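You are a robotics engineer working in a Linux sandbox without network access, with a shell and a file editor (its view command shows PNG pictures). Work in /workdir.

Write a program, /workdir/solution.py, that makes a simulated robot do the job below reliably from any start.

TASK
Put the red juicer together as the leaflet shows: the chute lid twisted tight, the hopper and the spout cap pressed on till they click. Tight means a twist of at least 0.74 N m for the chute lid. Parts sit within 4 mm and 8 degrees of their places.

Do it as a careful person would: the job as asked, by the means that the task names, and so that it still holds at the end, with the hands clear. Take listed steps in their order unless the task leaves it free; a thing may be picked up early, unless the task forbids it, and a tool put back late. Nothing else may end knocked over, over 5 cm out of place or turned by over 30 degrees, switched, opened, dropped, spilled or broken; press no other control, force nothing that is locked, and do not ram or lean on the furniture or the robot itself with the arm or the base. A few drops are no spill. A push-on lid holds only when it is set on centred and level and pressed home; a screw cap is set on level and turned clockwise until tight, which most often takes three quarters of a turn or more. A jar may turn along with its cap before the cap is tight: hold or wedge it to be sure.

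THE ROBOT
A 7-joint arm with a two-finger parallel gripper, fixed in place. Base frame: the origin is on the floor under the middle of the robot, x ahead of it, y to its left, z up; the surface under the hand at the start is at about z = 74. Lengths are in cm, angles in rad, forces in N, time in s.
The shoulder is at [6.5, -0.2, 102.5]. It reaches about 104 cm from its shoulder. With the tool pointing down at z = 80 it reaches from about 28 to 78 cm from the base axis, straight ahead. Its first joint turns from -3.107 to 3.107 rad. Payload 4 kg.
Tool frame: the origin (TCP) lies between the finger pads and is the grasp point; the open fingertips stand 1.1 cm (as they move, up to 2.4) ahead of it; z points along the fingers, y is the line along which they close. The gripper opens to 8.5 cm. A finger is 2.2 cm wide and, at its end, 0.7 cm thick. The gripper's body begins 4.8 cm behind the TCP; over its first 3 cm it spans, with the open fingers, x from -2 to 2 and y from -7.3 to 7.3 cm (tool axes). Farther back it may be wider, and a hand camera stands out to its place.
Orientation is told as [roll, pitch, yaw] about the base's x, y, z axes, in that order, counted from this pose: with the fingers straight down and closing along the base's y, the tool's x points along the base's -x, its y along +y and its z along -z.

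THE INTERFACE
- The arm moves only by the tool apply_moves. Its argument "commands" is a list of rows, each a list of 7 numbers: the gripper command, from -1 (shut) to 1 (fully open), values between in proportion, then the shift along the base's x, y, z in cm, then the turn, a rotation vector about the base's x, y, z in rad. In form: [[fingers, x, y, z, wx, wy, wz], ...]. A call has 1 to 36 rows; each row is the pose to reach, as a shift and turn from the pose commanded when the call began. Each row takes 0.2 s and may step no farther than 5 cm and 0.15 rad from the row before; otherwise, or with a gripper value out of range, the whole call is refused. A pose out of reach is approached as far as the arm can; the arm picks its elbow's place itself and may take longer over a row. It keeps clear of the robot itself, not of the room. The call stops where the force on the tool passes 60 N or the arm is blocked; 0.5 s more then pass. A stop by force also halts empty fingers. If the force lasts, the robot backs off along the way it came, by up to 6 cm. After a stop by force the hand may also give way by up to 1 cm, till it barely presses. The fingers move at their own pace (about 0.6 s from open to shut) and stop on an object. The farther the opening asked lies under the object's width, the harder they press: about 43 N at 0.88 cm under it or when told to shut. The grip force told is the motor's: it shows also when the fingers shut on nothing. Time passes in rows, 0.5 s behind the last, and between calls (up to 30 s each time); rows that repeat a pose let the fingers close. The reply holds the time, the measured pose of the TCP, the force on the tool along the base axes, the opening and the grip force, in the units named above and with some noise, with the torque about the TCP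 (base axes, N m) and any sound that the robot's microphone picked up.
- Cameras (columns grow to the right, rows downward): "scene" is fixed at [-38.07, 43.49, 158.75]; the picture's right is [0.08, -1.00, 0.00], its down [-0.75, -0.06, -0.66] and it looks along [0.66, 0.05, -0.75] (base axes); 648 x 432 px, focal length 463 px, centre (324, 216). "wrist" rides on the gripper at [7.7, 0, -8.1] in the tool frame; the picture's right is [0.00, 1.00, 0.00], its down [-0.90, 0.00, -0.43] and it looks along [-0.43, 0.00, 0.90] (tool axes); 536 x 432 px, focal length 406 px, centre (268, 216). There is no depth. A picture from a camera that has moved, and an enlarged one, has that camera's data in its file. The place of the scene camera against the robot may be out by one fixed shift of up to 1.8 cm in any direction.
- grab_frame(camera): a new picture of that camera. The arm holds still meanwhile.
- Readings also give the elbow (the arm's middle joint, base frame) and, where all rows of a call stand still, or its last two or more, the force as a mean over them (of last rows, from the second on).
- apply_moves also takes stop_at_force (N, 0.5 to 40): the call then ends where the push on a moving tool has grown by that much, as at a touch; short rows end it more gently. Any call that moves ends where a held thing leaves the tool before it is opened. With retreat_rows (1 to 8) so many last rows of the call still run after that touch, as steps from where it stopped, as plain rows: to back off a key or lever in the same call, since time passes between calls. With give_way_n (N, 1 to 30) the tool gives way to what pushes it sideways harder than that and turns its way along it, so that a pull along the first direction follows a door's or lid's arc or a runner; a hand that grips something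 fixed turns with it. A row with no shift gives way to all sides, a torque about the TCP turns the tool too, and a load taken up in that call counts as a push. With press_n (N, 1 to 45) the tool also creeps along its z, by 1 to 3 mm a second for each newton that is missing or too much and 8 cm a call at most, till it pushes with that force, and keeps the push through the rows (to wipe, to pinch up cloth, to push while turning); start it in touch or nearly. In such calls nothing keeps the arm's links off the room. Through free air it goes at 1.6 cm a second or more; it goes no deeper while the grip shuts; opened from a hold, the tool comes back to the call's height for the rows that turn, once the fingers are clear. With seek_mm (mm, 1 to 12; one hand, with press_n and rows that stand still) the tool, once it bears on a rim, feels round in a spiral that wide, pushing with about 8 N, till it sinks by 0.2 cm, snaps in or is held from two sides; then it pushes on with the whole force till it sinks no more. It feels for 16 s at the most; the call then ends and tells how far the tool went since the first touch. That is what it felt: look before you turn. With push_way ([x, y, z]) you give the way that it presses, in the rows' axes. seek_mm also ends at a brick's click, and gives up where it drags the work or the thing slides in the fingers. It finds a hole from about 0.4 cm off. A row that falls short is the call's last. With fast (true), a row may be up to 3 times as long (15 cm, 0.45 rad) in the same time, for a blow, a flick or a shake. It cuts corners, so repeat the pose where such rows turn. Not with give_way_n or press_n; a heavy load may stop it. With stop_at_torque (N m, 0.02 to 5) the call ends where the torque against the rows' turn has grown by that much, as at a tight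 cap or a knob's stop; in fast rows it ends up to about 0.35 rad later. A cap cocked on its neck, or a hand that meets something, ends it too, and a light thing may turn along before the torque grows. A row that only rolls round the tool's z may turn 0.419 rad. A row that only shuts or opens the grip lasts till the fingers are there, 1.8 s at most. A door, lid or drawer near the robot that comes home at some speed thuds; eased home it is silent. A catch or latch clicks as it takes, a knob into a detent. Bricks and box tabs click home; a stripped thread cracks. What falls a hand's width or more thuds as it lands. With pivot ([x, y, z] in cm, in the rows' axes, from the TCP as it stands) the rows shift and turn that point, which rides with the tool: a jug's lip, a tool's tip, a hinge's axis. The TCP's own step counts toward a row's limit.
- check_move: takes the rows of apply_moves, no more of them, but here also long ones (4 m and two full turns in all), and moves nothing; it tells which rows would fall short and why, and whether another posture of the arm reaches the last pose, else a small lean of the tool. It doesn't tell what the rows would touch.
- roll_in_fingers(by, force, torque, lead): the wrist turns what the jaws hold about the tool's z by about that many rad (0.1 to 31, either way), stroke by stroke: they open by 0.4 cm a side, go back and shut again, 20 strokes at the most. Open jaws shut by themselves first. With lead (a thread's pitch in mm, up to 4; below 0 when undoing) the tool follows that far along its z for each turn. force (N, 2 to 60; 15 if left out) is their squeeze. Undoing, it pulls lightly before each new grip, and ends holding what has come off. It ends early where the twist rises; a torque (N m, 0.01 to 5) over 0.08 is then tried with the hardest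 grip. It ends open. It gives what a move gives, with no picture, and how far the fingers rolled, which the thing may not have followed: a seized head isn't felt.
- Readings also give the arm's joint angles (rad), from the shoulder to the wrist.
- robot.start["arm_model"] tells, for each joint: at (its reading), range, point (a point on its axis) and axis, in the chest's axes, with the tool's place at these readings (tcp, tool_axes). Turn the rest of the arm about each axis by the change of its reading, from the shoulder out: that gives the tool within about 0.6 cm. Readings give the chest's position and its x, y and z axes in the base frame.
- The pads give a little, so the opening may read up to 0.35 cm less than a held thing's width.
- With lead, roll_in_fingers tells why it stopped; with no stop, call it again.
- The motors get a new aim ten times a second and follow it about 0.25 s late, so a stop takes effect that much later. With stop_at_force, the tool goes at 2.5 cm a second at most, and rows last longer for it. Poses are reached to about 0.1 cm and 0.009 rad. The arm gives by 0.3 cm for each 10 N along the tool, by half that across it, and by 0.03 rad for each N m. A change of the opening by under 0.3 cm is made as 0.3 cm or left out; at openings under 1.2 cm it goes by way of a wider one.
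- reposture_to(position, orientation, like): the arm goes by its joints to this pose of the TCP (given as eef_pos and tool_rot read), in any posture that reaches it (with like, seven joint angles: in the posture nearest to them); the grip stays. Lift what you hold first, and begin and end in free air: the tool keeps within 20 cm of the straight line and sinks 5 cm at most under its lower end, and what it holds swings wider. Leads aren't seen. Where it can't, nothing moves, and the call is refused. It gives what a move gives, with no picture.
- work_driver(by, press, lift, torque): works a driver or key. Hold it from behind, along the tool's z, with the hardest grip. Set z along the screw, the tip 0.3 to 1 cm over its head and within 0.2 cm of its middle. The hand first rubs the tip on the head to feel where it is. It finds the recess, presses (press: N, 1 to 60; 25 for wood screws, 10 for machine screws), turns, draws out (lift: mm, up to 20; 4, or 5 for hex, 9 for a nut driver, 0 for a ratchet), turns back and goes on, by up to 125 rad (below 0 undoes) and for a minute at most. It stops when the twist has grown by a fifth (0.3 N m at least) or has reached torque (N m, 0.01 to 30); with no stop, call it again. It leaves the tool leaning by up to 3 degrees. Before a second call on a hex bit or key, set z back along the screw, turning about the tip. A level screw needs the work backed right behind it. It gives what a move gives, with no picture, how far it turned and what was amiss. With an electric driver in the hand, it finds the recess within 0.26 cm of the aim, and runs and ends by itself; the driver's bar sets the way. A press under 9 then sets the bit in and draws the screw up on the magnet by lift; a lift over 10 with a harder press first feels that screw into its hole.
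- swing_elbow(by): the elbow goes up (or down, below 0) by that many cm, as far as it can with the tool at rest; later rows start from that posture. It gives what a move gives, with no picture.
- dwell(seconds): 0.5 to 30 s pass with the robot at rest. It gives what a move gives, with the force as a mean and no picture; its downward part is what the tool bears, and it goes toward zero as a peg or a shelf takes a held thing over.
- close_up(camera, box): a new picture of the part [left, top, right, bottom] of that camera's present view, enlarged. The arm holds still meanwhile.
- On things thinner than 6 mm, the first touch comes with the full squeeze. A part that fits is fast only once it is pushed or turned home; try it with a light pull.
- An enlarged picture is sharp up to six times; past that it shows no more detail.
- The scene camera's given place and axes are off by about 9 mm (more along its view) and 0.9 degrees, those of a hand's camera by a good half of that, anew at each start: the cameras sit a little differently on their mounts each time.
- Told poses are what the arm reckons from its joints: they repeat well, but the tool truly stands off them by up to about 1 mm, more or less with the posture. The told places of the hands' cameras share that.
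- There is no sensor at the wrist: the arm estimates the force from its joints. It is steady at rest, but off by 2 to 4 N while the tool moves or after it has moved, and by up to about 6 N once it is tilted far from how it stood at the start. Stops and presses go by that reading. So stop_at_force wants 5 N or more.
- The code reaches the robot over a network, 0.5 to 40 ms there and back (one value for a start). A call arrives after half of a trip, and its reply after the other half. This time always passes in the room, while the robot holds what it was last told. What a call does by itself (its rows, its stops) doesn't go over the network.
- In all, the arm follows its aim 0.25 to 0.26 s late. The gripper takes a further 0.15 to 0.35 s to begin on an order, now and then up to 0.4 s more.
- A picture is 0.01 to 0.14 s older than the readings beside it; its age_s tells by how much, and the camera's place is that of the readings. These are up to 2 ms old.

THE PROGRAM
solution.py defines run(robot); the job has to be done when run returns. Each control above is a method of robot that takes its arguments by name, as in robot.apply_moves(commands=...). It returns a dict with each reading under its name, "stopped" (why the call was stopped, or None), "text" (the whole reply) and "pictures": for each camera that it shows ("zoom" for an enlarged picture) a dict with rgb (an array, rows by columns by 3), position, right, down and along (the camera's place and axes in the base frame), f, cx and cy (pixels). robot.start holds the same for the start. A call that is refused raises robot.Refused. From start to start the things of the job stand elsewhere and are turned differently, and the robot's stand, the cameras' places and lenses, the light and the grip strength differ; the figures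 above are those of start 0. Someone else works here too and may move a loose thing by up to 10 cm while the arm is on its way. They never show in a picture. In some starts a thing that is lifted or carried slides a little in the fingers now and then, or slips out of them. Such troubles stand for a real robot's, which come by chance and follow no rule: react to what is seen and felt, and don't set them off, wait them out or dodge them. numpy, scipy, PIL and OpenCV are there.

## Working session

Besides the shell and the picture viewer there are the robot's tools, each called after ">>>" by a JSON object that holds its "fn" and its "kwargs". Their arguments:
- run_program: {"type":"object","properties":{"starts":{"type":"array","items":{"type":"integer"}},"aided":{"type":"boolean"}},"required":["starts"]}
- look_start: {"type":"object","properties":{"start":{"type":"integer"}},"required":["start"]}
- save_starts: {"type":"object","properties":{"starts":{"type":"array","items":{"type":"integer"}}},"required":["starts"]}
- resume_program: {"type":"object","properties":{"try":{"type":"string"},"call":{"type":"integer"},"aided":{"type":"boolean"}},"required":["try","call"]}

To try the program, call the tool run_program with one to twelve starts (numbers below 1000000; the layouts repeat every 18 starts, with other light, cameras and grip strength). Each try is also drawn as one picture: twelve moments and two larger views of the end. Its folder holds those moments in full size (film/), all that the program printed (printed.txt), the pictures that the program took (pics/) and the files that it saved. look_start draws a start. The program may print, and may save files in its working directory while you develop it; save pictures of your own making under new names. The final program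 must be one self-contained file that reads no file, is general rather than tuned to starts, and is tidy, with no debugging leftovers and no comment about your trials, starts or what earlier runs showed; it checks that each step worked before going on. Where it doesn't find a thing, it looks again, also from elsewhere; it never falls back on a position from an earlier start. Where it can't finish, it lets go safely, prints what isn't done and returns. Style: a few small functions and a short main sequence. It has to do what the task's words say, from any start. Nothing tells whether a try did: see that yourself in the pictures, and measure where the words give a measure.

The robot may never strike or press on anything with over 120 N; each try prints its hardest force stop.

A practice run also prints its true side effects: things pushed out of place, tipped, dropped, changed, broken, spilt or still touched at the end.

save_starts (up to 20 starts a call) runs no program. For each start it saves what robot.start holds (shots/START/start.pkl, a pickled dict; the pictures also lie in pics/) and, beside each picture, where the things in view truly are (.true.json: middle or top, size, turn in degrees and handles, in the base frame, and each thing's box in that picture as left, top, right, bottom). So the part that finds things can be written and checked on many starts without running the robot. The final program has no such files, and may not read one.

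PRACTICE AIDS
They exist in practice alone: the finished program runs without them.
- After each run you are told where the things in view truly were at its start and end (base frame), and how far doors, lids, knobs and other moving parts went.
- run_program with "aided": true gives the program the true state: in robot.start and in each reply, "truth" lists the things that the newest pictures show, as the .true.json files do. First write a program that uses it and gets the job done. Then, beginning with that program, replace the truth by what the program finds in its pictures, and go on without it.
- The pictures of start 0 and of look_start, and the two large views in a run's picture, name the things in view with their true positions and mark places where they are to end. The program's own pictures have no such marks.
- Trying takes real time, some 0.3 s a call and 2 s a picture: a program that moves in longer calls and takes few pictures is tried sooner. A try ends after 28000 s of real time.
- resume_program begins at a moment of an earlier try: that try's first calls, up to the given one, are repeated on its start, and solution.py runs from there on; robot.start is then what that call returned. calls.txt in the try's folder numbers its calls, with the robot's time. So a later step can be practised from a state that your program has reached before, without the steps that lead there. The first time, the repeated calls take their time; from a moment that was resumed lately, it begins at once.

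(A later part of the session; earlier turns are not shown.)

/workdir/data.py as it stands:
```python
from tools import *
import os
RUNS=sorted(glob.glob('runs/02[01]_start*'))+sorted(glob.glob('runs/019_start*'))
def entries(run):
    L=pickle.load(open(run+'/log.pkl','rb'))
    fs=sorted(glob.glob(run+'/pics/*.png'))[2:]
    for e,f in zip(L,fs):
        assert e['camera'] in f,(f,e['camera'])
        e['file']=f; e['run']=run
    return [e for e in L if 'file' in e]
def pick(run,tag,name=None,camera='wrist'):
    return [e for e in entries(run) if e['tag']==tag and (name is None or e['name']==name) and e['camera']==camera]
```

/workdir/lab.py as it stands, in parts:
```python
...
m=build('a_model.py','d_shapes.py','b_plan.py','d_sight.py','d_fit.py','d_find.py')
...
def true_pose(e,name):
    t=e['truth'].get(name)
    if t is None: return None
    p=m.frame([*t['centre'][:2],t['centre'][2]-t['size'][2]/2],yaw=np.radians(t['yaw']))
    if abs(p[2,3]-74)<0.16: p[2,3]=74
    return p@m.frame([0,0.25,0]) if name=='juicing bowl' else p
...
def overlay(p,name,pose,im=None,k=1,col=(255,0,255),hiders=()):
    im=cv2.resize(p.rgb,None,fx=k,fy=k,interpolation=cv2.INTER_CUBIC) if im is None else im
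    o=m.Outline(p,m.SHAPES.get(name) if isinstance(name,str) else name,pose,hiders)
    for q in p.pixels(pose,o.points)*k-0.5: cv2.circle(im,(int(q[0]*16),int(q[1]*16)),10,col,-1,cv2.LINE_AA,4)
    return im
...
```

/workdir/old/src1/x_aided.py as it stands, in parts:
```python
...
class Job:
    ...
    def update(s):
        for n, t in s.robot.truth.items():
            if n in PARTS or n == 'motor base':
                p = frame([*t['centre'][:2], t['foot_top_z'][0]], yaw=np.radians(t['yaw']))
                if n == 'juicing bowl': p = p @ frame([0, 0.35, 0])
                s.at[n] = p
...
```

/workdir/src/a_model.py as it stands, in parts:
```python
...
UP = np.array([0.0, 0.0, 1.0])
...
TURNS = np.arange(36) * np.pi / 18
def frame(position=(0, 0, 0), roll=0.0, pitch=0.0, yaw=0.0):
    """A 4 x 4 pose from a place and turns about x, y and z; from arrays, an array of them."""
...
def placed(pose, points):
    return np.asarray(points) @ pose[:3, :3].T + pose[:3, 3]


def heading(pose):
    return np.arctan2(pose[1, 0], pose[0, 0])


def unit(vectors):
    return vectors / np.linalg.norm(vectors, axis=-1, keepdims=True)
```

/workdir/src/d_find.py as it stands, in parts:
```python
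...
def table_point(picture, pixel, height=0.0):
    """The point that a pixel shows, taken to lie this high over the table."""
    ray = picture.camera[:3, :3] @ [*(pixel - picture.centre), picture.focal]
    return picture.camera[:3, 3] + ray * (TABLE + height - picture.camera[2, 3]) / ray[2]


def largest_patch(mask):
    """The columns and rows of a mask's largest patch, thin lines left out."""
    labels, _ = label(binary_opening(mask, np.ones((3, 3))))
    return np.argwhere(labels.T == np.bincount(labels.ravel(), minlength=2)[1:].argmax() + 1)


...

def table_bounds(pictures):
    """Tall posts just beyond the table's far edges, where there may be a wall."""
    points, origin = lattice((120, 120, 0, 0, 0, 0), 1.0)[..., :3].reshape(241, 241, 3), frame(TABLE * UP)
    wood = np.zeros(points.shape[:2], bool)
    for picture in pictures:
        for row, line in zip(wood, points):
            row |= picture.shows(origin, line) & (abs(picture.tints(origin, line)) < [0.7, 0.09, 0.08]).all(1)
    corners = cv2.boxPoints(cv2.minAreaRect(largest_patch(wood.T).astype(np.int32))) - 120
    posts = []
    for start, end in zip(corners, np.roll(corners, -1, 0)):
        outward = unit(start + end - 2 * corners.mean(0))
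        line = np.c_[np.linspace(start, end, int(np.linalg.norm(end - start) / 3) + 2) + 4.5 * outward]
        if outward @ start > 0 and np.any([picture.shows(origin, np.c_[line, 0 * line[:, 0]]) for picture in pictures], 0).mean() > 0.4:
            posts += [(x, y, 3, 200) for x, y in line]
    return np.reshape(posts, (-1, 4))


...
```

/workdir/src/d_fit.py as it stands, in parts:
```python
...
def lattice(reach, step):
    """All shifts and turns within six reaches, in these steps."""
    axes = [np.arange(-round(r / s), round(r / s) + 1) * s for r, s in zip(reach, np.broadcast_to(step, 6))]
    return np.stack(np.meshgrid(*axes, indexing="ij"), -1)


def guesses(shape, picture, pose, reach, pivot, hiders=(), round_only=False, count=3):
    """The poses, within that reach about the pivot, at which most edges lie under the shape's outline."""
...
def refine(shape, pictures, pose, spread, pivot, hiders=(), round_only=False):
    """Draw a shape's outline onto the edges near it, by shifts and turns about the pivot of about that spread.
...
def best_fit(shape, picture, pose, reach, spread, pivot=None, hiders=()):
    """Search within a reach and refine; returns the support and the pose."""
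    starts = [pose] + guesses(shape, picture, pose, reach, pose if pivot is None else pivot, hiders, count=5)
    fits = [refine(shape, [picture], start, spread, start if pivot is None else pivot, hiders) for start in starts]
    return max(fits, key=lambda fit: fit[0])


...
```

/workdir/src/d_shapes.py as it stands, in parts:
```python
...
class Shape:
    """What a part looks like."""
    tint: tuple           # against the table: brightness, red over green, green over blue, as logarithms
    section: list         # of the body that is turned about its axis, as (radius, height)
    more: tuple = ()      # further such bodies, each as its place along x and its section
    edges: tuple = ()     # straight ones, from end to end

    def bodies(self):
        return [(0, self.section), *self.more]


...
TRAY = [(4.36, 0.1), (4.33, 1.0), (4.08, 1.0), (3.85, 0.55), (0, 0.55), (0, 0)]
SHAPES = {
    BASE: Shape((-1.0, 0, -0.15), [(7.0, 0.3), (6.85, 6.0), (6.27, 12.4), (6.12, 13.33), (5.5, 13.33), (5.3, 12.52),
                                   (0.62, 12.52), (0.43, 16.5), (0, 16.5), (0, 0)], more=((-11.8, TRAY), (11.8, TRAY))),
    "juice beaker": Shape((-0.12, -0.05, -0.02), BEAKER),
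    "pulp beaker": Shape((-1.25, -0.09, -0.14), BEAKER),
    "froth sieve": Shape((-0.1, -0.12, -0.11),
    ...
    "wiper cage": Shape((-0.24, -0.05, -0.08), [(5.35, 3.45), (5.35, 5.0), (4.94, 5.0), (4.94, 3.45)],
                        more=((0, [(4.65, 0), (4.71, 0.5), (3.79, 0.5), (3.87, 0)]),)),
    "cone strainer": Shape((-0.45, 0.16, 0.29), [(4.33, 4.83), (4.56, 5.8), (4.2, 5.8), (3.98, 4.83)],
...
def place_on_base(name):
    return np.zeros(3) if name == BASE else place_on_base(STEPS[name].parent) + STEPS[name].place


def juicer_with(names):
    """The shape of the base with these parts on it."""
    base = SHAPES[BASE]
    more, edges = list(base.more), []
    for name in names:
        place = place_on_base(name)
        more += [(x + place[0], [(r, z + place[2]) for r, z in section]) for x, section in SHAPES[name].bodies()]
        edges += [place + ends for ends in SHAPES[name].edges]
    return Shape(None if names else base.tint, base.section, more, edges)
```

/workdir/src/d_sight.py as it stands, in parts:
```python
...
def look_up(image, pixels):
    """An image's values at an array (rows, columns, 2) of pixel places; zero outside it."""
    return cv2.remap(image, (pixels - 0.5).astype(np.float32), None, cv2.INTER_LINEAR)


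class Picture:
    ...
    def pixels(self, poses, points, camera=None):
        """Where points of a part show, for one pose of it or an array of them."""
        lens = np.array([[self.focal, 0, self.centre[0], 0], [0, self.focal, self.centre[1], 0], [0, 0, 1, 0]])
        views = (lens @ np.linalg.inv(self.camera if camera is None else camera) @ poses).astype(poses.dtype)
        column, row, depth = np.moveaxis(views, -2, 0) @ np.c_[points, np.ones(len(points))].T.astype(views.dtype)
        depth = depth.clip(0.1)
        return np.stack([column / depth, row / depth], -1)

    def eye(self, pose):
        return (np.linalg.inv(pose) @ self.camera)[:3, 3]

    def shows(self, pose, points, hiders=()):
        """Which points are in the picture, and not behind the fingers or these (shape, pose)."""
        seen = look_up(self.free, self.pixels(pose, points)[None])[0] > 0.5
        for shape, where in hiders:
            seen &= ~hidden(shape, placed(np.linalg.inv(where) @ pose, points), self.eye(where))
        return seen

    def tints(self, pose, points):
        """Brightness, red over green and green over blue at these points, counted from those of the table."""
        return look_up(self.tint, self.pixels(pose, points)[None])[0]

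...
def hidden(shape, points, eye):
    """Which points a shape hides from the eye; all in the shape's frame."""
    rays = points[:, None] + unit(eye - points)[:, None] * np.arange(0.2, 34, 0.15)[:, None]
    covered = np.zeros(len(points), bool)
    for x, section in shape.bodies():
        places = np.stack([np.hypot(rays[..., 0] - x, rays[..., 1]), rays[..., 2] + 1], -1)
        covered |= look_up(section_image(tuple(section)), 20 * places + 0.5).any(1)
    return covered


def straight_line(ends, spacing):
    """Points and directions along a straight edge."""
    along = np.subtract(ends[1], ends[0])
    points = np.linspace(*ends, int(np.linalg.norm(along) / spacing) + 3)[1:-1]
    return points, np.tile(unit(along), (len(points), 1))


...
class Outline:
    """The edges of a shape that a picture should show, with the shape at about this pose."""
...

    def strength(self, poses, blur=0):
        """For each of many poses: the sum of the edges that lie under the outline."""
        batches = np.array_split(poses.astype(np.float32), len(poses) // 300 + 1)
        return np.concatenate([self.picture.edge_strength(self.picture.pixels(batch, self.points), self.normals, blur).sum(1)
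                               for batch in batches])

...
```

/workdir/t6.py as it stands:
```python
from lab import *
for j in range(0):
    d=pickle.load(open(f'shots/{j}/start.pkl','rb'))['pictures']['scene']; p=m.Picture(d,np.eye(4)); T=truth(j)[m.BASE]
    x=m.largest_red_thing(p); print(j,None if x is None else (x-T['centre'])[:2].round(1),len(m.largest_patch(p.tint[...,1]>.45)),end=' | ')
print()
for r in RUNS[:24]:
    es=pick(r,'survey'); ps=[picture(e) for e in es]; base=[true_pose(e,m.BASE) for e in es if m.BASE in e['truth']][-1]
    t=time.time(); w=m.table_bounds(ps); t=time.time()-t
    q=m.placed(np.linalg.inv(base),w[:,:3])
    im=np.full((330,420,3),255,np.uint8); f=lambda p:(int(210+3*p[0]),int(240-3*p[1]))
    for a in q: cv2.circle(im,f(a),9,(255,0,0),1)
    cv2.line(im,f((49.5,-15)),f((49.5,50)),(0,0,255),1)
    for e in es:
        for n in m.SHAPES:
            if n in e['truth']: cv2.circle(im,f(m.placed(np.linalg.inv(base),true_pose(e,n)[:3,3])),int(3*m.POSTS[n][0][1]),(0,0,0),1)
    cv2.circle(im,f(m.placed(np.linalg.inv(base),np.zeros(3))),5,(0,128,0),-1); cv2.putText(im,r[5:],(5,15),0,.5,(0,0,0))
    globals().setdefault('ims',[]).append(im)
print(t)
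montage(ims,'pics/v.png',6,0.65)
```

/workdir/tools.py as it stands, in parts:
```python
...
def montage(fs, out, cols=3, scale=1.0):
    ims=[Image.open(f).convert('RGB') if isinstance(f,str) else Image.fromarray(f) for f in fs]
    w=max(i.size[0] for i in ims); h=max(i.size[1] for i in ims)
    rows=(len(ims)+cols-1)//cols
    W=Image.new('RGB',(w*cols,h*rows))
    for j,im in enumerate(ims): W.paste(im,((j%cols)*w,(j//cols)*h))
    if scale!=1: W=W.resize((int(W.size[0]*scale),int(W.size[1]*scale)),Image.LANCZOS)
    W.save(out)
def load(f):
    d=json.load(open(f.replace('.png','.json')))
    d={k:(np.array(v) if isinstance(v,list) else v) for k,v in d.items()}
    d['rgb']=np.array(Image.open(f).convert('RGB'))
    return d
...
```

View /workdir/pics/v.png

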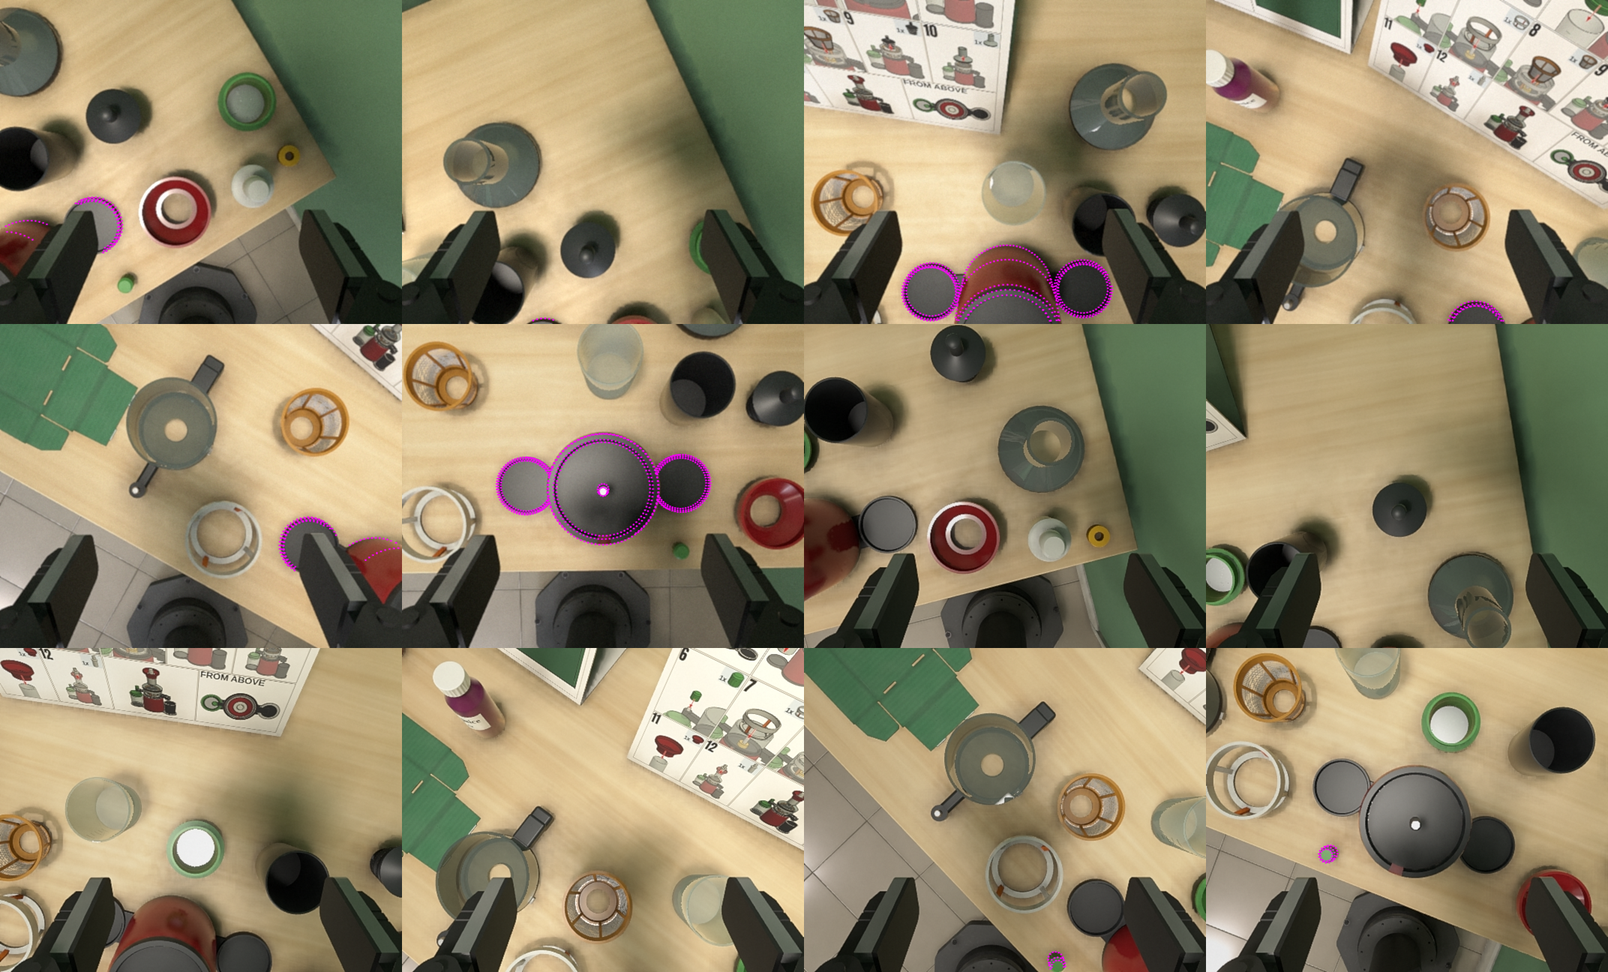

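```bash
cd /workdir && python - <<'E'
s=open('src/d_find.py').read()
a=s.index('def table_bounds')
s=s[:a]+'''def table_bounds(pictures, base):
    """Tall posts just beyond those edges of the table at which there may be a wall."""
    points = lattice((80, 80, 0, 0, 0, 0), 1.0)[..., :3].reshape(161, 161, 3)
    wood = np.any([(abs(picture.tints(base, points.reshape(-1, 3))) < [0.7, 0.09, 0.08]).all(-1) for picture in pictures], 0)
    cells = largest_patch(wood.reshape(161, 161).T) - 80
    (left, front), (right, back) = cells.min(0) - 4.5, cells.max(0) + 4.5
    posts = []
    for start, end in ((left, front), (left, back)), ((left, back), (right, back)), ((right, back), (right, front)):
        line = np.linspace((*start, 0), (*end, 0), 25)
        if np.any([picture.shows(base, line) for picture in pictures], 0).mean() > 0.4:
            posts += [(x, y, 3, 200) for x, y, _ in placed(base, line)]
    return np.reshape(posts, (-1, 4))


def likeness(shape, pictures, pose):
    """How well the colour at that pose suits the shape, from 0 to 1."""
    if shape.tint is None:
        return 1.0
    faces = [(r * np.cos(a), r * np.sin(a), z) for ends in zip(shape.section, shape.section[1:])
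             for r, z in straight_line(ends, 1.0)[0] for a in TURNS[::4]]
    tints = np.vstack([picture.tints(pose, faces) for picture in pictures])
    tints = tints[np.isfinite(tints[:, 0])]
    return np.exp(-(((np.median(tints, 0) - shape.tint) / [0.9, 0.4, 0.35]) ** 2).sum()) if len(tints) else 0.0


def candidates(shape, pictures, hiders=()):
    """Places on the table where the shape may stand, as (rating, pose)."""
    found = []
    for picture in pictures:
        middle = frame(table_point(picture, picture.centre), yaw=heading(picture.camera))
        reach = np.r_[picture.centre * np.linalg.norm(picture.eye(middle)) / picture.focal, 0, 0, 0, 0]
        peaks = guesses(shape, picture, middle, reach, middle, round_only=True, count=int(200 / shape.section[0][0] ** 2))
        for guess in [peak for peak in peaks if likeness(shape, [picture], peak) > 0.45][:2]:
            if all(np.linalg.norm(guess[:3, 3] - pose[:3, 3]) > 0.7 for _, pose in found):
                views = [view for view in pictures if view.shows(guess, [UP])[0]]
                support, pose = refine(shape, views, guess, (0.3, 0.3, 0, 0, 0, 0), guess, hiders, round_only=True)
                found.append((support * likeness(shape, views or [picture], pose), pose))
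    return found
'''
open('src/d_find.py','w').write(s)
s=open('src/d_sight.py').read()
s=s.replace('''counted from those of the table."""
        return look_up(self.tint, self.pixels(pose, points)[None])[0]''','''counted from the table's; or NaN."""
        return np.where(self.shows(pose, points)[:, None], look_up(self.tint, self.pixels(pose, points)[None])[0], np.nan)''')
s=s.replace('''    rays = points[:, None] + unit(eye - points)[:, None] * np.arange(0.2, 34, 0.15)[:, None]
''','''    top, ways = max(z for _, section in shape.bodies() for _, z in section), unit(eye - points)
    length = ((top - points[:, 2]) / ways[:, 2].clip(0.3)).max(initial=1)
    rays = points[:, None] + ways[:, None] * np.arange(0.2, min(length, 34), 0.15)[:, None]
''')
open('src/d_sight.py','w').write(s)
s=open('src/d_shapes.py').read()
s=s.replace('BASE: Shape((-1.0, 0, -0.15),','BASE: Shape(None,').replace('None if names else base.tint','None')
open('src/d_shapes.py','w').write(s)
E
cat > t8.py <<'E'
from lab import *
C={}
for r in RUNS[:24]:
    es=pick(r,'survey'); ps=[picture(e) for e in es]; T={}
    for e in es: T.update({n:true_pose(e,n) for n in m.STEPS if n in e['truth']})
    for n in T:
        sh=m.SHAPES[n]; faces=[(r*np.cos(a),r*np.sin(a),z) for ends in zip(sh.section,sh.section[1:]) for r,z in m.straight_line(ends,1.0)[0] for a in m.TURNS[::4]]
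        for p in ps:
            t=p.tints(T[n],faces)
            if np.isfinite(t[:,0]).mean()>.8: C.setdefault(n,[]).append(np.nanmedian(t,0))
for n in m.STEPS:
    A=np.array(C[n]); print('%-14s'%n,np.median(A,0).round(2),np.percentile(A,2,0).round(2),np.percentile(A,98,0).round(2),m.SHAPES[n].tint)
E
export OMP_NUM_THREADS=1 OPENBLAS_NUM_THREADS=1; sed -i 's/m.table_bounds(ps)/m.table_bounds(ps,base)/' t6.py; python t8.py; python t6.py
```

```text
juice beaker   [-0.15 -0.06 -0.03] [-0.28 -0.1  -0.08] [-0.05  0.03  0.05] (-0.12, -0.05, -0.02)
pulp beaker    [-0.99 -0.07 -0.14] [-1.61 -0.13 -0.18] [-0.77  0.03 -0.02] (-1.25, -0.09, -0.14)
froth sieve    [-0.24 -0.16 -0.06] [-0.68 -0.32 -0.22] [ 0.29 -0.02  0.22] (-0.1, -0.12, -0.11)
shaft seal     [-0.44  0.1   0.61] [-0.93  0.06  0.47] [-0.22  0.18  0.85] (-0.65, 0.15, 0.58)
juicing bowl   [-0.5  -0.07 -0.04] [-0.61 -0.1  -0.08] [-0.42  0.01  0.  ] (-0.47, -0.08, -0.06)
spout cap      [-0.31 -0.4   0.18] [-0.88 -0.51  0.03] [-0.08 -0.26  0.34] (-0.5, -0.3, 0.2)
wiper cage     [-0.22 -0.07 -0.11] [-0.36 -0.1  -0.13] [ 0.08  0.02 -0.02] (-0.24, -0.05, -0.08)
cone strainer  [-0.39  0.15  0.25] [-0.67  0.09  0.09] [-0.3   0.25  0.41] (-0.45, 0.16, 0.29)
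screw auger    [-0.92 -0.11 -0.17] [-1.39 -0.16 -0.2 ] [-0.77  0.   -0.05] (-1.0, -0.12, -0.14)
chute lid      [-0.54 -0.09 -0.06] [-0.72 -0.13 -0.12] [-0.27 -0.04 -0.03] (-0.55, -0.1, -0.07)
feed hopper    [-0.72  0.46 -0.19] [-0.98  0.27 -0.22] [-0.5   0.72 -0.11] (-0.84, 0.62, -0.17)
food pusher    [-0.08 -0.11 -0.13] [-0.34 -0.13 -0.16] [ 0.12 -0.09 -0.08] (-0.15, -0.09, -0.1)

0.029062747955322266
```

View /workdir/pics/v.png

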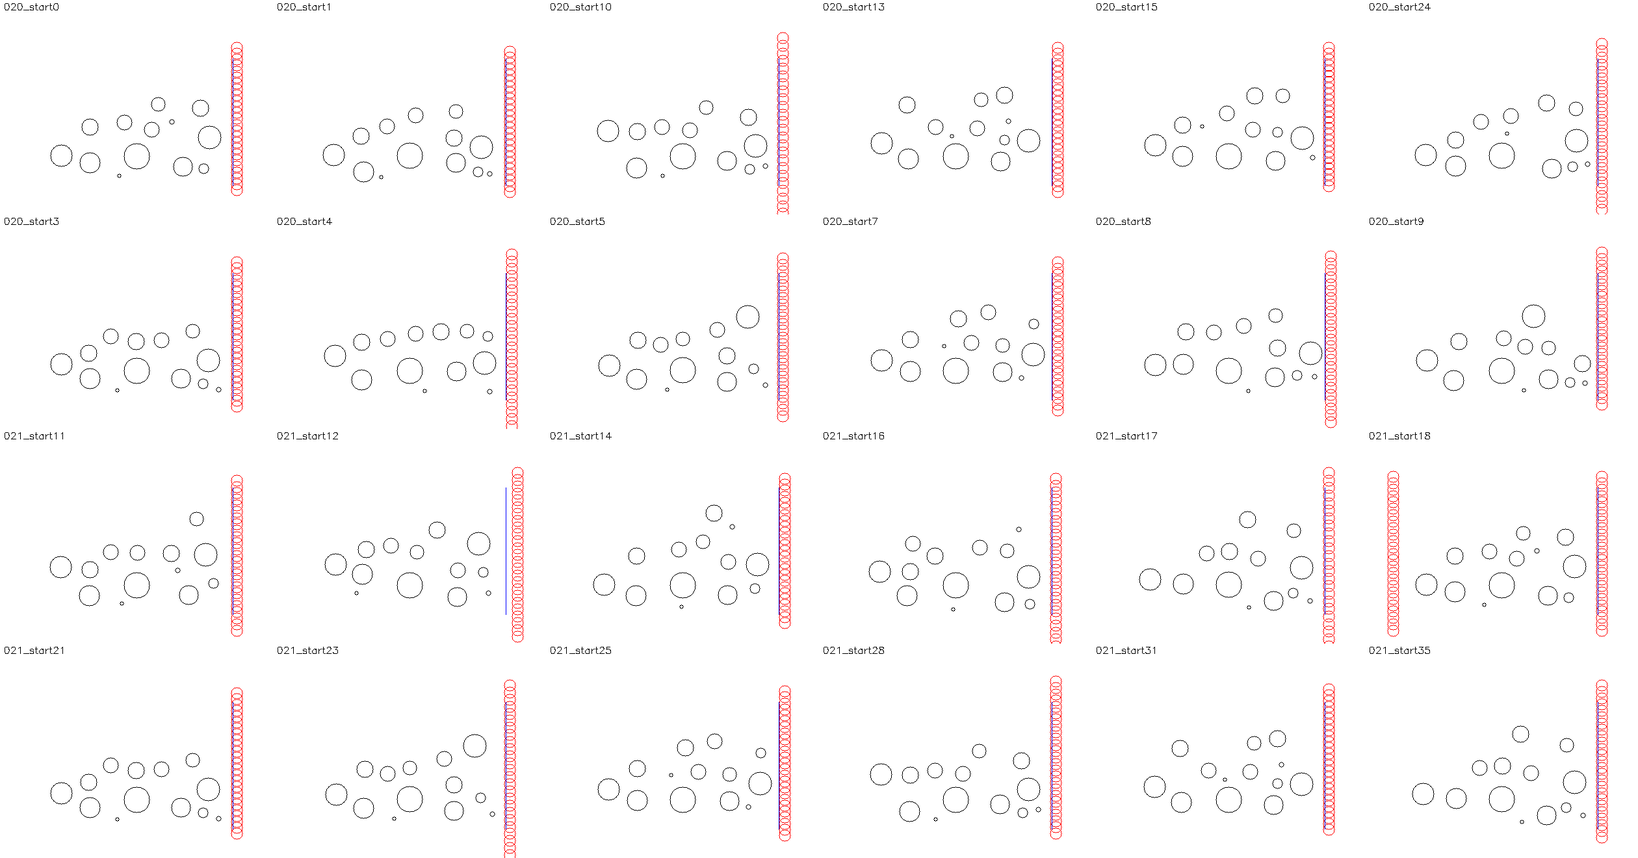

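```bash
cd /workdir && python - <<'E'
s=open('src/d_shapes.py').read()
for a,b in [('(-0.12, -0.05, -0.02)','(-0.15, -0.05, -0.03)'),('(-1.25, -0.09, -0.14)','(-1.15, -0.07, -0.12)'),('(-0.1, -0.12, -0.11)','(-0.22, -0.17, -0.02)'),('(-0.65, 0.15, 0.58)','(-0.5, 0.1, 0.63)'),('(-0.47, -0.08, -0.06)','(-0.5, -0.06, -0.04)'),('(-0.5, -0.3, 0.2)','(-0.4, -0.39, 0.18)'),('(-0.24, -0.05, -0.08)','(-0.2, -0.06, -0.1)'),('(-0.45, 0.16, 0.29)','(-0.43, 0.16, 0.25)'),('(-1.0, -0.12, -0.14)','(-1.0, -0.1, -0.15)'),('(-0.55, -0.1, -0.07)','(-0.53, -0.09, -0.06)'),('(-0.84, 0.62, -0.17)','(-0.73, 0.49, -0.18)'),('(-0.15, -0.09, -0.1)','(-0.1, -0.11, -0.13)')]:
    assert a in s; s=s.replace(a,b)
s=s.replace('''    edges: tuple = ()     # straight ones, from end to end
''','''    edges: tuple = ()     # straight ones, from end to end
    marks: tuple = ()     # red or orange points that tell which way round it stands
''')
s=s.replace('''more=((-11.8, TRAY), (11.8, TRAY))),''','''
                more=((-11.8, TRAY), (11.8, TRAY)), marks=((0, -5.9, 12.5), (0, -6.1, 12.5))),''').replace('(0, 0)], \n','(0, 0)],\n')
s=s.replace('''(3.79, 0.5), (3.87, 0)]),)),''','''(3.79, 0.5), (3.87, 0)]),),
                        marks=tuple((0, y, z) for y in (4.7, -4.7) for z in (1.2, 2.0, 2.8))),''')
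s=s.replace("Shape(None, base.section, more, edges)","Shape(None, base.section, more, edges, base.marks)")
open('src/d_shapes.py','w').write(s)
s=open('src/d_find.py').read()
s+='''

def turned(shape, pictures, pose):
    """Turn a pose about its axis till what sticks out lies on edges and the marks lie on red; then refine it."""
    fine = frame(yaw=np.radians(np.arange(-15, 15)))
    ratings, poses = [], []
    for middle in pose @ frame(yaw=TURNS[::3]):
        outlines = [Outline(picture, shape, middle).off_axis() for picture in pictures]
        edges = sum(outline.strength(middle @ fine, 1) for outline in outlines) / (sum(len(o.points) for o in outlines) + 15)
        marks = np.reshape([placed(turn, shape.marks or np.zeros((0, 3))) for turn in fine], (-1, 3))
        red = np.nan_to_num([picture.tints(middle, marks)[:, 1].reshape(len(fine), -1) for picture in pictures])
        ratings += list(edges + 0.2 * red.sum((0, 2)) / max(len(shape.marks), 1))
        poses += list(middle @ fine)
    pose = poses[np.argmax(ratings)]
    return refine(shape, pictures, pose, (0.3, 0.3, 0, 0, 0, 0.03), pose)
'''
open('src/d_find.py','w').write(s)
s=open('src/d_sight.py').read()
s=s.replace('''    def strength(self, poses, blur=0):
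        """For each of many poses: the sum of the edges that lie under the outline."""
''','''    def off_axis(self):
        self.points, self.normals, self.centred = (each[~self.centred] for each in (self.points, self.normals, self.centred))
        return self

    def strength(self, poses, blur=0):
        """For each of many poses: the sum of the edges that lie under the outline."""
        if not len(self.points):
            return np.zeros(len(poses))
''')
s=s.replace('''    return cv2.remap(image, (pixels - 0.5).astype(np.float32), None, cv2.INTER_LINEAR)''','''    if not pixels.size:
        return np.zeros(pixels.shape[:2] + image.shape[2:], image.dtype)
    return cv2.remap(image, (pixels - 0.5).astype(np.float32), None, cv2.INTER_LINEAR)''')
s=s.replace('''        if not len(self.points):
            return np.zeros(len(poses))
''','')
open('src/d_sight.py','w').write(s)
E
cat > t9.py <<'E'
from lab import *
from multiprocessing import Pool
cv2.setNumThreads(1)
def one(r):
    es=pick(r,'survey'); ps=[picture(e) for e in es]; T={}; txt='%-12s'%r[5:]
    for e in es: T.update({n:true_pose(e,n) for n in m.SHAPES if n in e['truth']})
    for n in (m.BASE,'juicing bowl','wiper cage'):
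        g=m.frame([.1,-.1,0])@T[n]@m.frame(yaw=1.234); vs=[p for p in ps if p.shows(g,[m.UP])[0]]
        t=time.time(); s,pose=m.turned(m.SHAPES[n],vs,g); d=np.degrees(m.heading(np.linalg.inv(T[n])@pose))
        txt+=' | %d %.2f %6.1f %.2f t%.1f'%(len(vs),s,(d+90)%180-90 if n=='wiper cage' else d,np.linalg.norm((pose-T[n])[:2,3]),time.time()-t)
    p=picture(es[-1],np.eye(4)); t=time.time()
    C=[m.turned(m.SHAPES[m.BASE],[p],g) for s,g in m.candidates(m.SHAPES[m.BASE],[p])]
    txt+=' | '+' '.join('%.2f %.1f %.0f;'%(s,np.linalg.norm((g-T[m.BASE])[:2,3]),np.degrees(m.heading(np.linalg.inv(T[m.BASE])@g))) for s,g in C)+' t%.1f'%(time.time()-t)
    e=pick(r,'hover','wiper cage')
    if e:
        s,pose=m.turned(m.SHAPES['wiper cage'],[picture(e[0])],T['wiper cage']@m.frame(yaw=1.234)); txt+=' hov %.1f'%((np.degrees(m.heading(np.linalg.inv(T['wiper cage'])@pose))+90)%180-90)
    print(txt,flush=True)
with Pool(2) as P: P.map(one,RUNS[:24],1)
E
export OMP_NUM_THREADS=1 OPENBLAS_NUM_THREADS=1; python t9.py
```

```text
020_start1   | 2 0.56   -0.0 0.03 t0.6 | 1 0.56    0.2 0.09 t0.1 | 2 0.57   -0.3 0.03 t0.1 | 0.60 0.2 0; 0.11 15.7 102; t1.3 hov -2.3
020_start0   | 3 0.60    0.0 0.10 t0.8 | 2 0.63    0.3 0.06 t0.2 | 2 0.64   -0.3 0.09 t0.1 | 0.40 0.6 0; 0.09 11.8 -133; t1.3
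020_start10  | 2 0.64    0.0 0.01 t0.6 | 2 0.61   -0.3 0.04 t0.2 | 2 0.64   -0.3 0.02 t0.1 | 0.69 0.3 0; 0.15 15.2 98; t1.2 hov 2.7
020_start13  | 3 0.63    0.2 0.01 t0.8 | 2 0.66    0.0 0.10 t0.2 | 3 0.67    0.7 0.08 t0.2 | 0.68 0.2 0; 0.21 15.4 -67; t1.3 hov 1.7
020_start15  | 3 0.56    0.4 0.05 t0.8 | 2 0.65    0.3 0.05 t0.2 | 3 0.63    1.7 0.06 t0.2 | 0.61 0.6 0; 0.10 18.6 136; t1.2 hov 0.7
020_start24  | 2 0.62   -0.0 0.02 t0.6 | 2 0.62   -0.0 0.15 t0.2 | 2 0.63   -0.3 0.10 t0.1 | 0.45 0.4 -0; 0.14 15.1 -81; t1.3 hov 1.7
020_start3   | 3 0.57    0.1 0.06 t0.8 | 1 0.66    0.4 0.01 t0.1 | 3 0.65    0.7 0.09 t0.1 | 0.48 1.1 -0; 0.13 15.8 166; t1.3
020_start4   | 2 0.58   -0.2 0.14 t0.6 | 2 0.59    0.4 0.12 t0.2 | 2 0.62   -1.3 0.12 t0.1 | 0.54 0.7 0; 0.14 15.6 -88; t1.3 hov -0.3
020_start5   | 2 0.63    0.1 0.15 t0.6 | 2 0.63    0.0 0.14 t0.2 | 2 0.69   -1.3 0.15 t0.1 | 0.54 0.8 0; 0.13 21.1 70; t1.3
020_start7   | 3 0.56    0.4 0.08 t0.8 | 2 0.59   -0.3 0.10 t0.2 | 3 0.60    0.7 0.08 t0.2 | 0.52 0.5 1; 0.07 18.4 55; t1.3
020_start8   | 3 0.61    0.6 0.06 t0.8 | 2 0.66   -0.1 0.12 t0.2 | 3 0.66   -1.3 0.12 t0.1 | 0.61 0.8 0; 0.13 14.4 -72; t1.3 hov 3.7
020_start9   | 2 0.57   -0.0 0.06 t0.6 | 2 0.57   -0.2 0.07 t0.2 | 2 0.59   -1.3 0.05 t0.1 | 0.40 0.4 0; 0.15 15.1 96; t1.3 hov -0.3
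021_start11  | 2 0.66    0.0 0.08 t0.6 | 2 0.62    0.0 0.04 t0.2 | 2 0.68    0.7 0.03 t0.1 | 0.64 0.5 0; 0.15 15.6 104; t1.2 hov -0.3
021_start12  | 3 0.61   -0.6 0.11 t0.8 | 2 0.54   -0.2 0.20 t0.2 | 4 0.51   -0.3 0.16 t0.2 | 0.65 0.2 -1; 0.13 13.6 111; t1.3 hov -0.3
021_start14  | 3 0.55    0.3 0.13 t0.8 | 1 0.56   -0.6 0.03 t0.1 | 2 0.59   -1.3 0.10 t0.1 | 0.57 0.6 0; 0.09 15.6 -166; t1.3 hov -0.3
021_start16  | 2 0.61   -0.2 0.03 t0.6 | 2 0.60   -0.3 0.09 t0.2 | 2 0.65   -0.3 0.06 t0.1 | 0.67 0.8 0; 0.07 18.9 -93; t1.3 hov 1.7
021_start17  | 2 0.65   -0.1 0.16 t0.5 | 2 0.61    0.1 0.19 t0.2 | 3 0.64   -0.3 0.20 t0.2 | 0.70 0.5 0; 0.08 17.5 -105; t1.2 hov 1.7
021_start18  | 3 0.65    0.0 0.06 t0.8 | 1 0.67    0.3 0.10 t0.1 | 2 0.68    0.7 0.08 t0.1 | 0.40 0.4 0; 0.09 20.1 -35; t1.3 hov -1.3
021_start21  | 2 0.56    0.1 0.02 t0.6 | 2 0.51    0.2 0.08 t0.2 | 2 0.59   -0.3 0.06 t0.1 | 0.60 0.5 0; 0.12 15.8 100; t1.2 hov 1.7
021_start23  | 2 0.62   -0.0 0.10 t0.5 | 2 0.66   -0.0 0.19 t0.2 | 2 0.62   -1.3 0.18 t0.1 | 0.51 0.1 -1; 0.15 15.3 100; t1.3 hov 1.7
021_start25  | 4 0.57    0.3 0.12 t1.1 | 2 0.63   -0.2 0.11 t0.2 | 4 0.61    0.7 0.14 t0.2 | 0.57 0.8 -0; 0.08 17.7 147; t1.3 hov -2.3
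021_start28  | 2 0.61   -0.0 0.02 t0.6 | 2 0.59   -0.2 0.04 t0.2 | 2 0.65    0.7 0.05 t0.1 | 0.45 0.3 -0; 0.14 14.8 103; t1.3 hov 2.7
021_start31  | 3 0.60    0.1 0.10 t0.8 | 2 0.66   -0.0 0.03 t0.2 | 3 0.68    0.7 0.03 t0.2 | 0.48 0.2 0; 0.18 15.0 -67; t1.0 hov 0.7
021_start35  | 2 0.60   -0.0 0.20 t0.6 | 2 0.56    0.8 0.15 t0.2 | 3 0.68    0.7 0.16 t0.2 | 0.57 0.2 0; 0.09 19.7 -150; t1.4 hov -5.3
```

```bash
cd /workdir && cat > t10.py <<'E'
from lab import *
from multiprocessing import Pool
cv2.setNumThreads(1)
N=list(m.STEPS)
def one(r):
    out=[]; rng=np.random.default_rng(0); base=None
    for e in entries(r):
        if m.BASE in e['truth']: base=true_pose(e,m.BASE)
        if e['camera']!='wrist' or e['tag'] not in('above','placed'): continue
        n=e['name']; p=picture(e); J=m.juicer_with(N[:N.index(n)]); t=time.time()
        a=rng.uniform(0,6.28); d=rng.uniform(1.5,5); off=m.frame([d*np.cos(a),d*np.sin(a),0]); small=m.frame([*rng.uniform(-.15,.15,2),0])
        if e['tag']=='above':
            H=[(m.SHAPES[n],e['guess'])]
            s,pose=m.refine(J,[p],small@base,(.2,.2,.03,0,0,.01),base,H); o=m.Outline(p,J,base,H)
            f,_=m.refine(J,[p],off@base,(.2,.2,.03,0,0,.01),off@base,H)
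            out.append((n,'above',s,f,np.linalg.norm((pose-base)[:2,3]),len(o.points),time.time()-t,e['file']))
        else:
            T=true_pose(e,n)
            if T is None: continue
            seat=base@m.frame(m.place_on_base(n)); H=[(J,base)]
            if n=='juicing bowl': seat=seat
            s,pose=m.best_fit(m.SHAPES[n],p,small@seat,(.5,.5,0,0,0,0),(.2,.2,.15,.01,.01,.03*(n=='juicing bowl')),hiders=H); o=m.Outline(p,m.SHAPES[n],seat,H)
            f,_=m.best_fit(m.SHAPES[n],p,off@seat,(.5,.5,0,0,0,0),(.2,.2,.15,.01,.01,.03*(n=='juicing bowl')),hiders=[(J,off@base)])
            out.append((n,'placed',s,f,np.linalg.norm((pose-T)[:2,3]),len(o.points),time.time()-t,e['file'],(pose-T)[2,3],np.linalg.norm((pose-seat)[:3,3])))
    return out
with Pool(2) as P: R=sum(P.map(one,RUNS[:24],1),[])
pickle.dump(R,open('t10.pkl','wb'))
for tag in('above','placed'):
    for n in N:
        A=np.array([x[2:7]+x[8:] for x in R if x[0]==n and x[1]==tag])
        print('%-14s %-6s n%d sup min %.2f med %.2f | false med %.2f max %.2f | err med %.2f max %.2f pts %d %d t %.1f'%(n,tag,len(A),A[:,0].min(),np.median(A[:,0]),np.median(A[:,1]),A[:,1].max(),np.median(A[:,2]),A[:,2].max(),A[:,3].min(),np.median(A[:,3]),A[:,4].mean()),*(['dz %.2f %.2f off %.2f'%(A[:,5].min(),A[:,5].max(),A[:,6].max())] if tag=='placed' else []))
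E
export OMP_NUM_THREADS=1 OPENBLAS_NUM_THREADS=1; timeout 570 python t10.py
```

```text
juice beaker   above  n25 sup min 0.15 med 0.34 | false med 0.04 max 0.15 | err med 0.15 max 0.28 pts 169 174 t 0.4
pulp beaker    above  n24 sup min 0.16 med 0.29 | false med -0.02 max 0.08 | err med 0.14 max 0.23 pts 167 174 t 0.6
froth sieve    above  n24 sup min 0.17 med 0.38 | false med 0.07 max 0.17 | err med 0.09 max 0.27 pts 124 350 t 0.5
shaft seal     above  n24 sup min 0.28 med 0.47 | false med 0.02 max 0.06 | err med 0.08 max 0.18 pts 724 1225 t 0.7
juicing bowl   above  n24 sup min 0.17 med 0.31 | false med -0.01 max 0.03 | err med 0.05 max 0.15 pts 468 537 t 0.7
spout cap      above  n23 sup min 0.28 med 0.49 | false med 0.01 max 0.08 | err med 0.09 max 0.23 pts 557 626 t 1.3
wiper cage     above  n20 sup min 0.30 med 0.42 | false med 0.02 max 0.09 | err med 0.11 max 0.17 pts 705 1242 t 1.1
cone strainer  above  n19 sup min 0.21 med 0.33 | false med 0.02 max 0.07 | err med 0.07 max 0.16 pts 1030 1589 t 1.6
screw auger    above  n19 sup min 0.22 med 0.39 | false med -0.01 max 0.10 | err med 0.06 max 0.20 pts 327 1407 t 1.7
chute lid      above  n19 sup min 0.00 med 0.46 | false med 0.01 max 0.08 | err med 0.07 max 0.24 pts 1 638 t 1.8
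feed hopper    above  n17 sup min 0.32 med 0.38 | false med -0.01 max 0.04 | err med 0.07 max 0.14 pts 369 802 t 2.5
food pusher    above  n17 sup min 0.42 med 0.45 | false med -0.01 max 0.02 | err med 0.09 max 0.16 pts 349 781 t 2.4
juice beaker   placed n24 sup min 0.59 med 0.70 | false med 0.01 max 0.06 | err med 0.09 max 0.22 pts 250 272 t 0.2 dz -0.12 0.03 off 0.30
pulp beaker    placed n24 sup min 0.64 med 0.76 | false med 0.16 max 0.22 | err med 0.08 max 0.17 pts 256 275 t 0.2 dz -0.15 -0.04 off 0.31
froth sieve    placed n24 sup min 0.65 med 0.75 | false med 0.12 max 0.18 | err med 0.08 max 0.20 pts 309 340 t 0.2 dz -0.09 0.01 off 0.28
shaft seal     placed n24 sup min 0.56 med 0.64 | false med 0.07 max 0.11 | err med 0.13 max 0.23 pts 72 79 t 0.2 dz 0.02 0.40 off 0.44
juicing bowl   placed n23 sup min 0.52 med 0.65 | false med 0.07 max 0.18 | err med 0.09 max 0.18 pts 417 516 t 0.3 dz -0.10 0.04 off 0.27
spout cap      placed n20 sup min 0.35 med 0.49 | false med 0.12 max 0.16 | err med 0.11 max 0.29 pts 76 83 t 0.2 dz 0.01 0.27 off 0.64
wiper cage     placed n20 sup min 0.58 med 0.71 | false med 0.23 max 0.28 | err med 0.07 max 0.22 pts 440 473 t 0.3 dz -0.01 0.09 off 0.44
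cone strainer  placed n19 sup min 0.36 med 0.62 | false med 0.14 max 0.19 | err med 0.08 max 0.23 pts 473 498 t 0.3 dz -0.23 0.08 off 0.49
screw auger    placed n19 sup min 0.40 med 0.58 | false med 0.17 max 0.27 | err med 0.09 max 0.30 pts 112 130 t 0.2 dz 0.00 0.22 off 0.38
chute lid      placed n36 sup min 0.56 med 0.66 | false med 0.05 max 0.14 | err med 0.08 max 0.19 pts 284 324 t 0.3 dz -0.12 0.03 off 0.42
feed hopper    placed n34 sup min 0.68 med 0.81 | false med 0.04 max 0.09 | err med 0.08 max 0.16 pts 408 449 t 0.3 dz -0.04 0.08 off 0.44
food pusher    placed n17 sup min 0.53 med 0.65 | false med 0.10 max 0.15 | err med 0.13 max 0.40 pts 152 159 t 0.3 dz 0.01 0.79 off 0.56
```

```bash
cd /workdir && cat > v.py <<'E'
from lab import *
R=pickle.load(open('t10.pkl','rb')); N=list(m.STEPS); ims=[]
for n in ('juice beaker','pulp beaker','froth sieve','juicing bowl','cone strainer','screw auger','chute lid','chute lid'):
    A=sorted([x for x in R if x[0]==n and x[1]=='above'],key=lambda x:x[2]); x=A[len(ims)==7]
    r=x[7].split('/pics')[0]
    for e in entries(r):
        if m.BASE in e['truth']: base=true_pose(e,m.BASE)
        if e['file']==x[7]: break
    im=overlay(picture(e),m.juicer_with(N[:N.index(n)]),base,hiders=[(m.SHAPES[n],e['guess'])]); cv2.putText(im,'%s %.2f'%(n,x[2]),(5,20),0,.7,(0,0,255),2); ims.append(im)
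montage(ims,'pics/v.png',3,1)
E
python v.py
```

```text
(no output)
```

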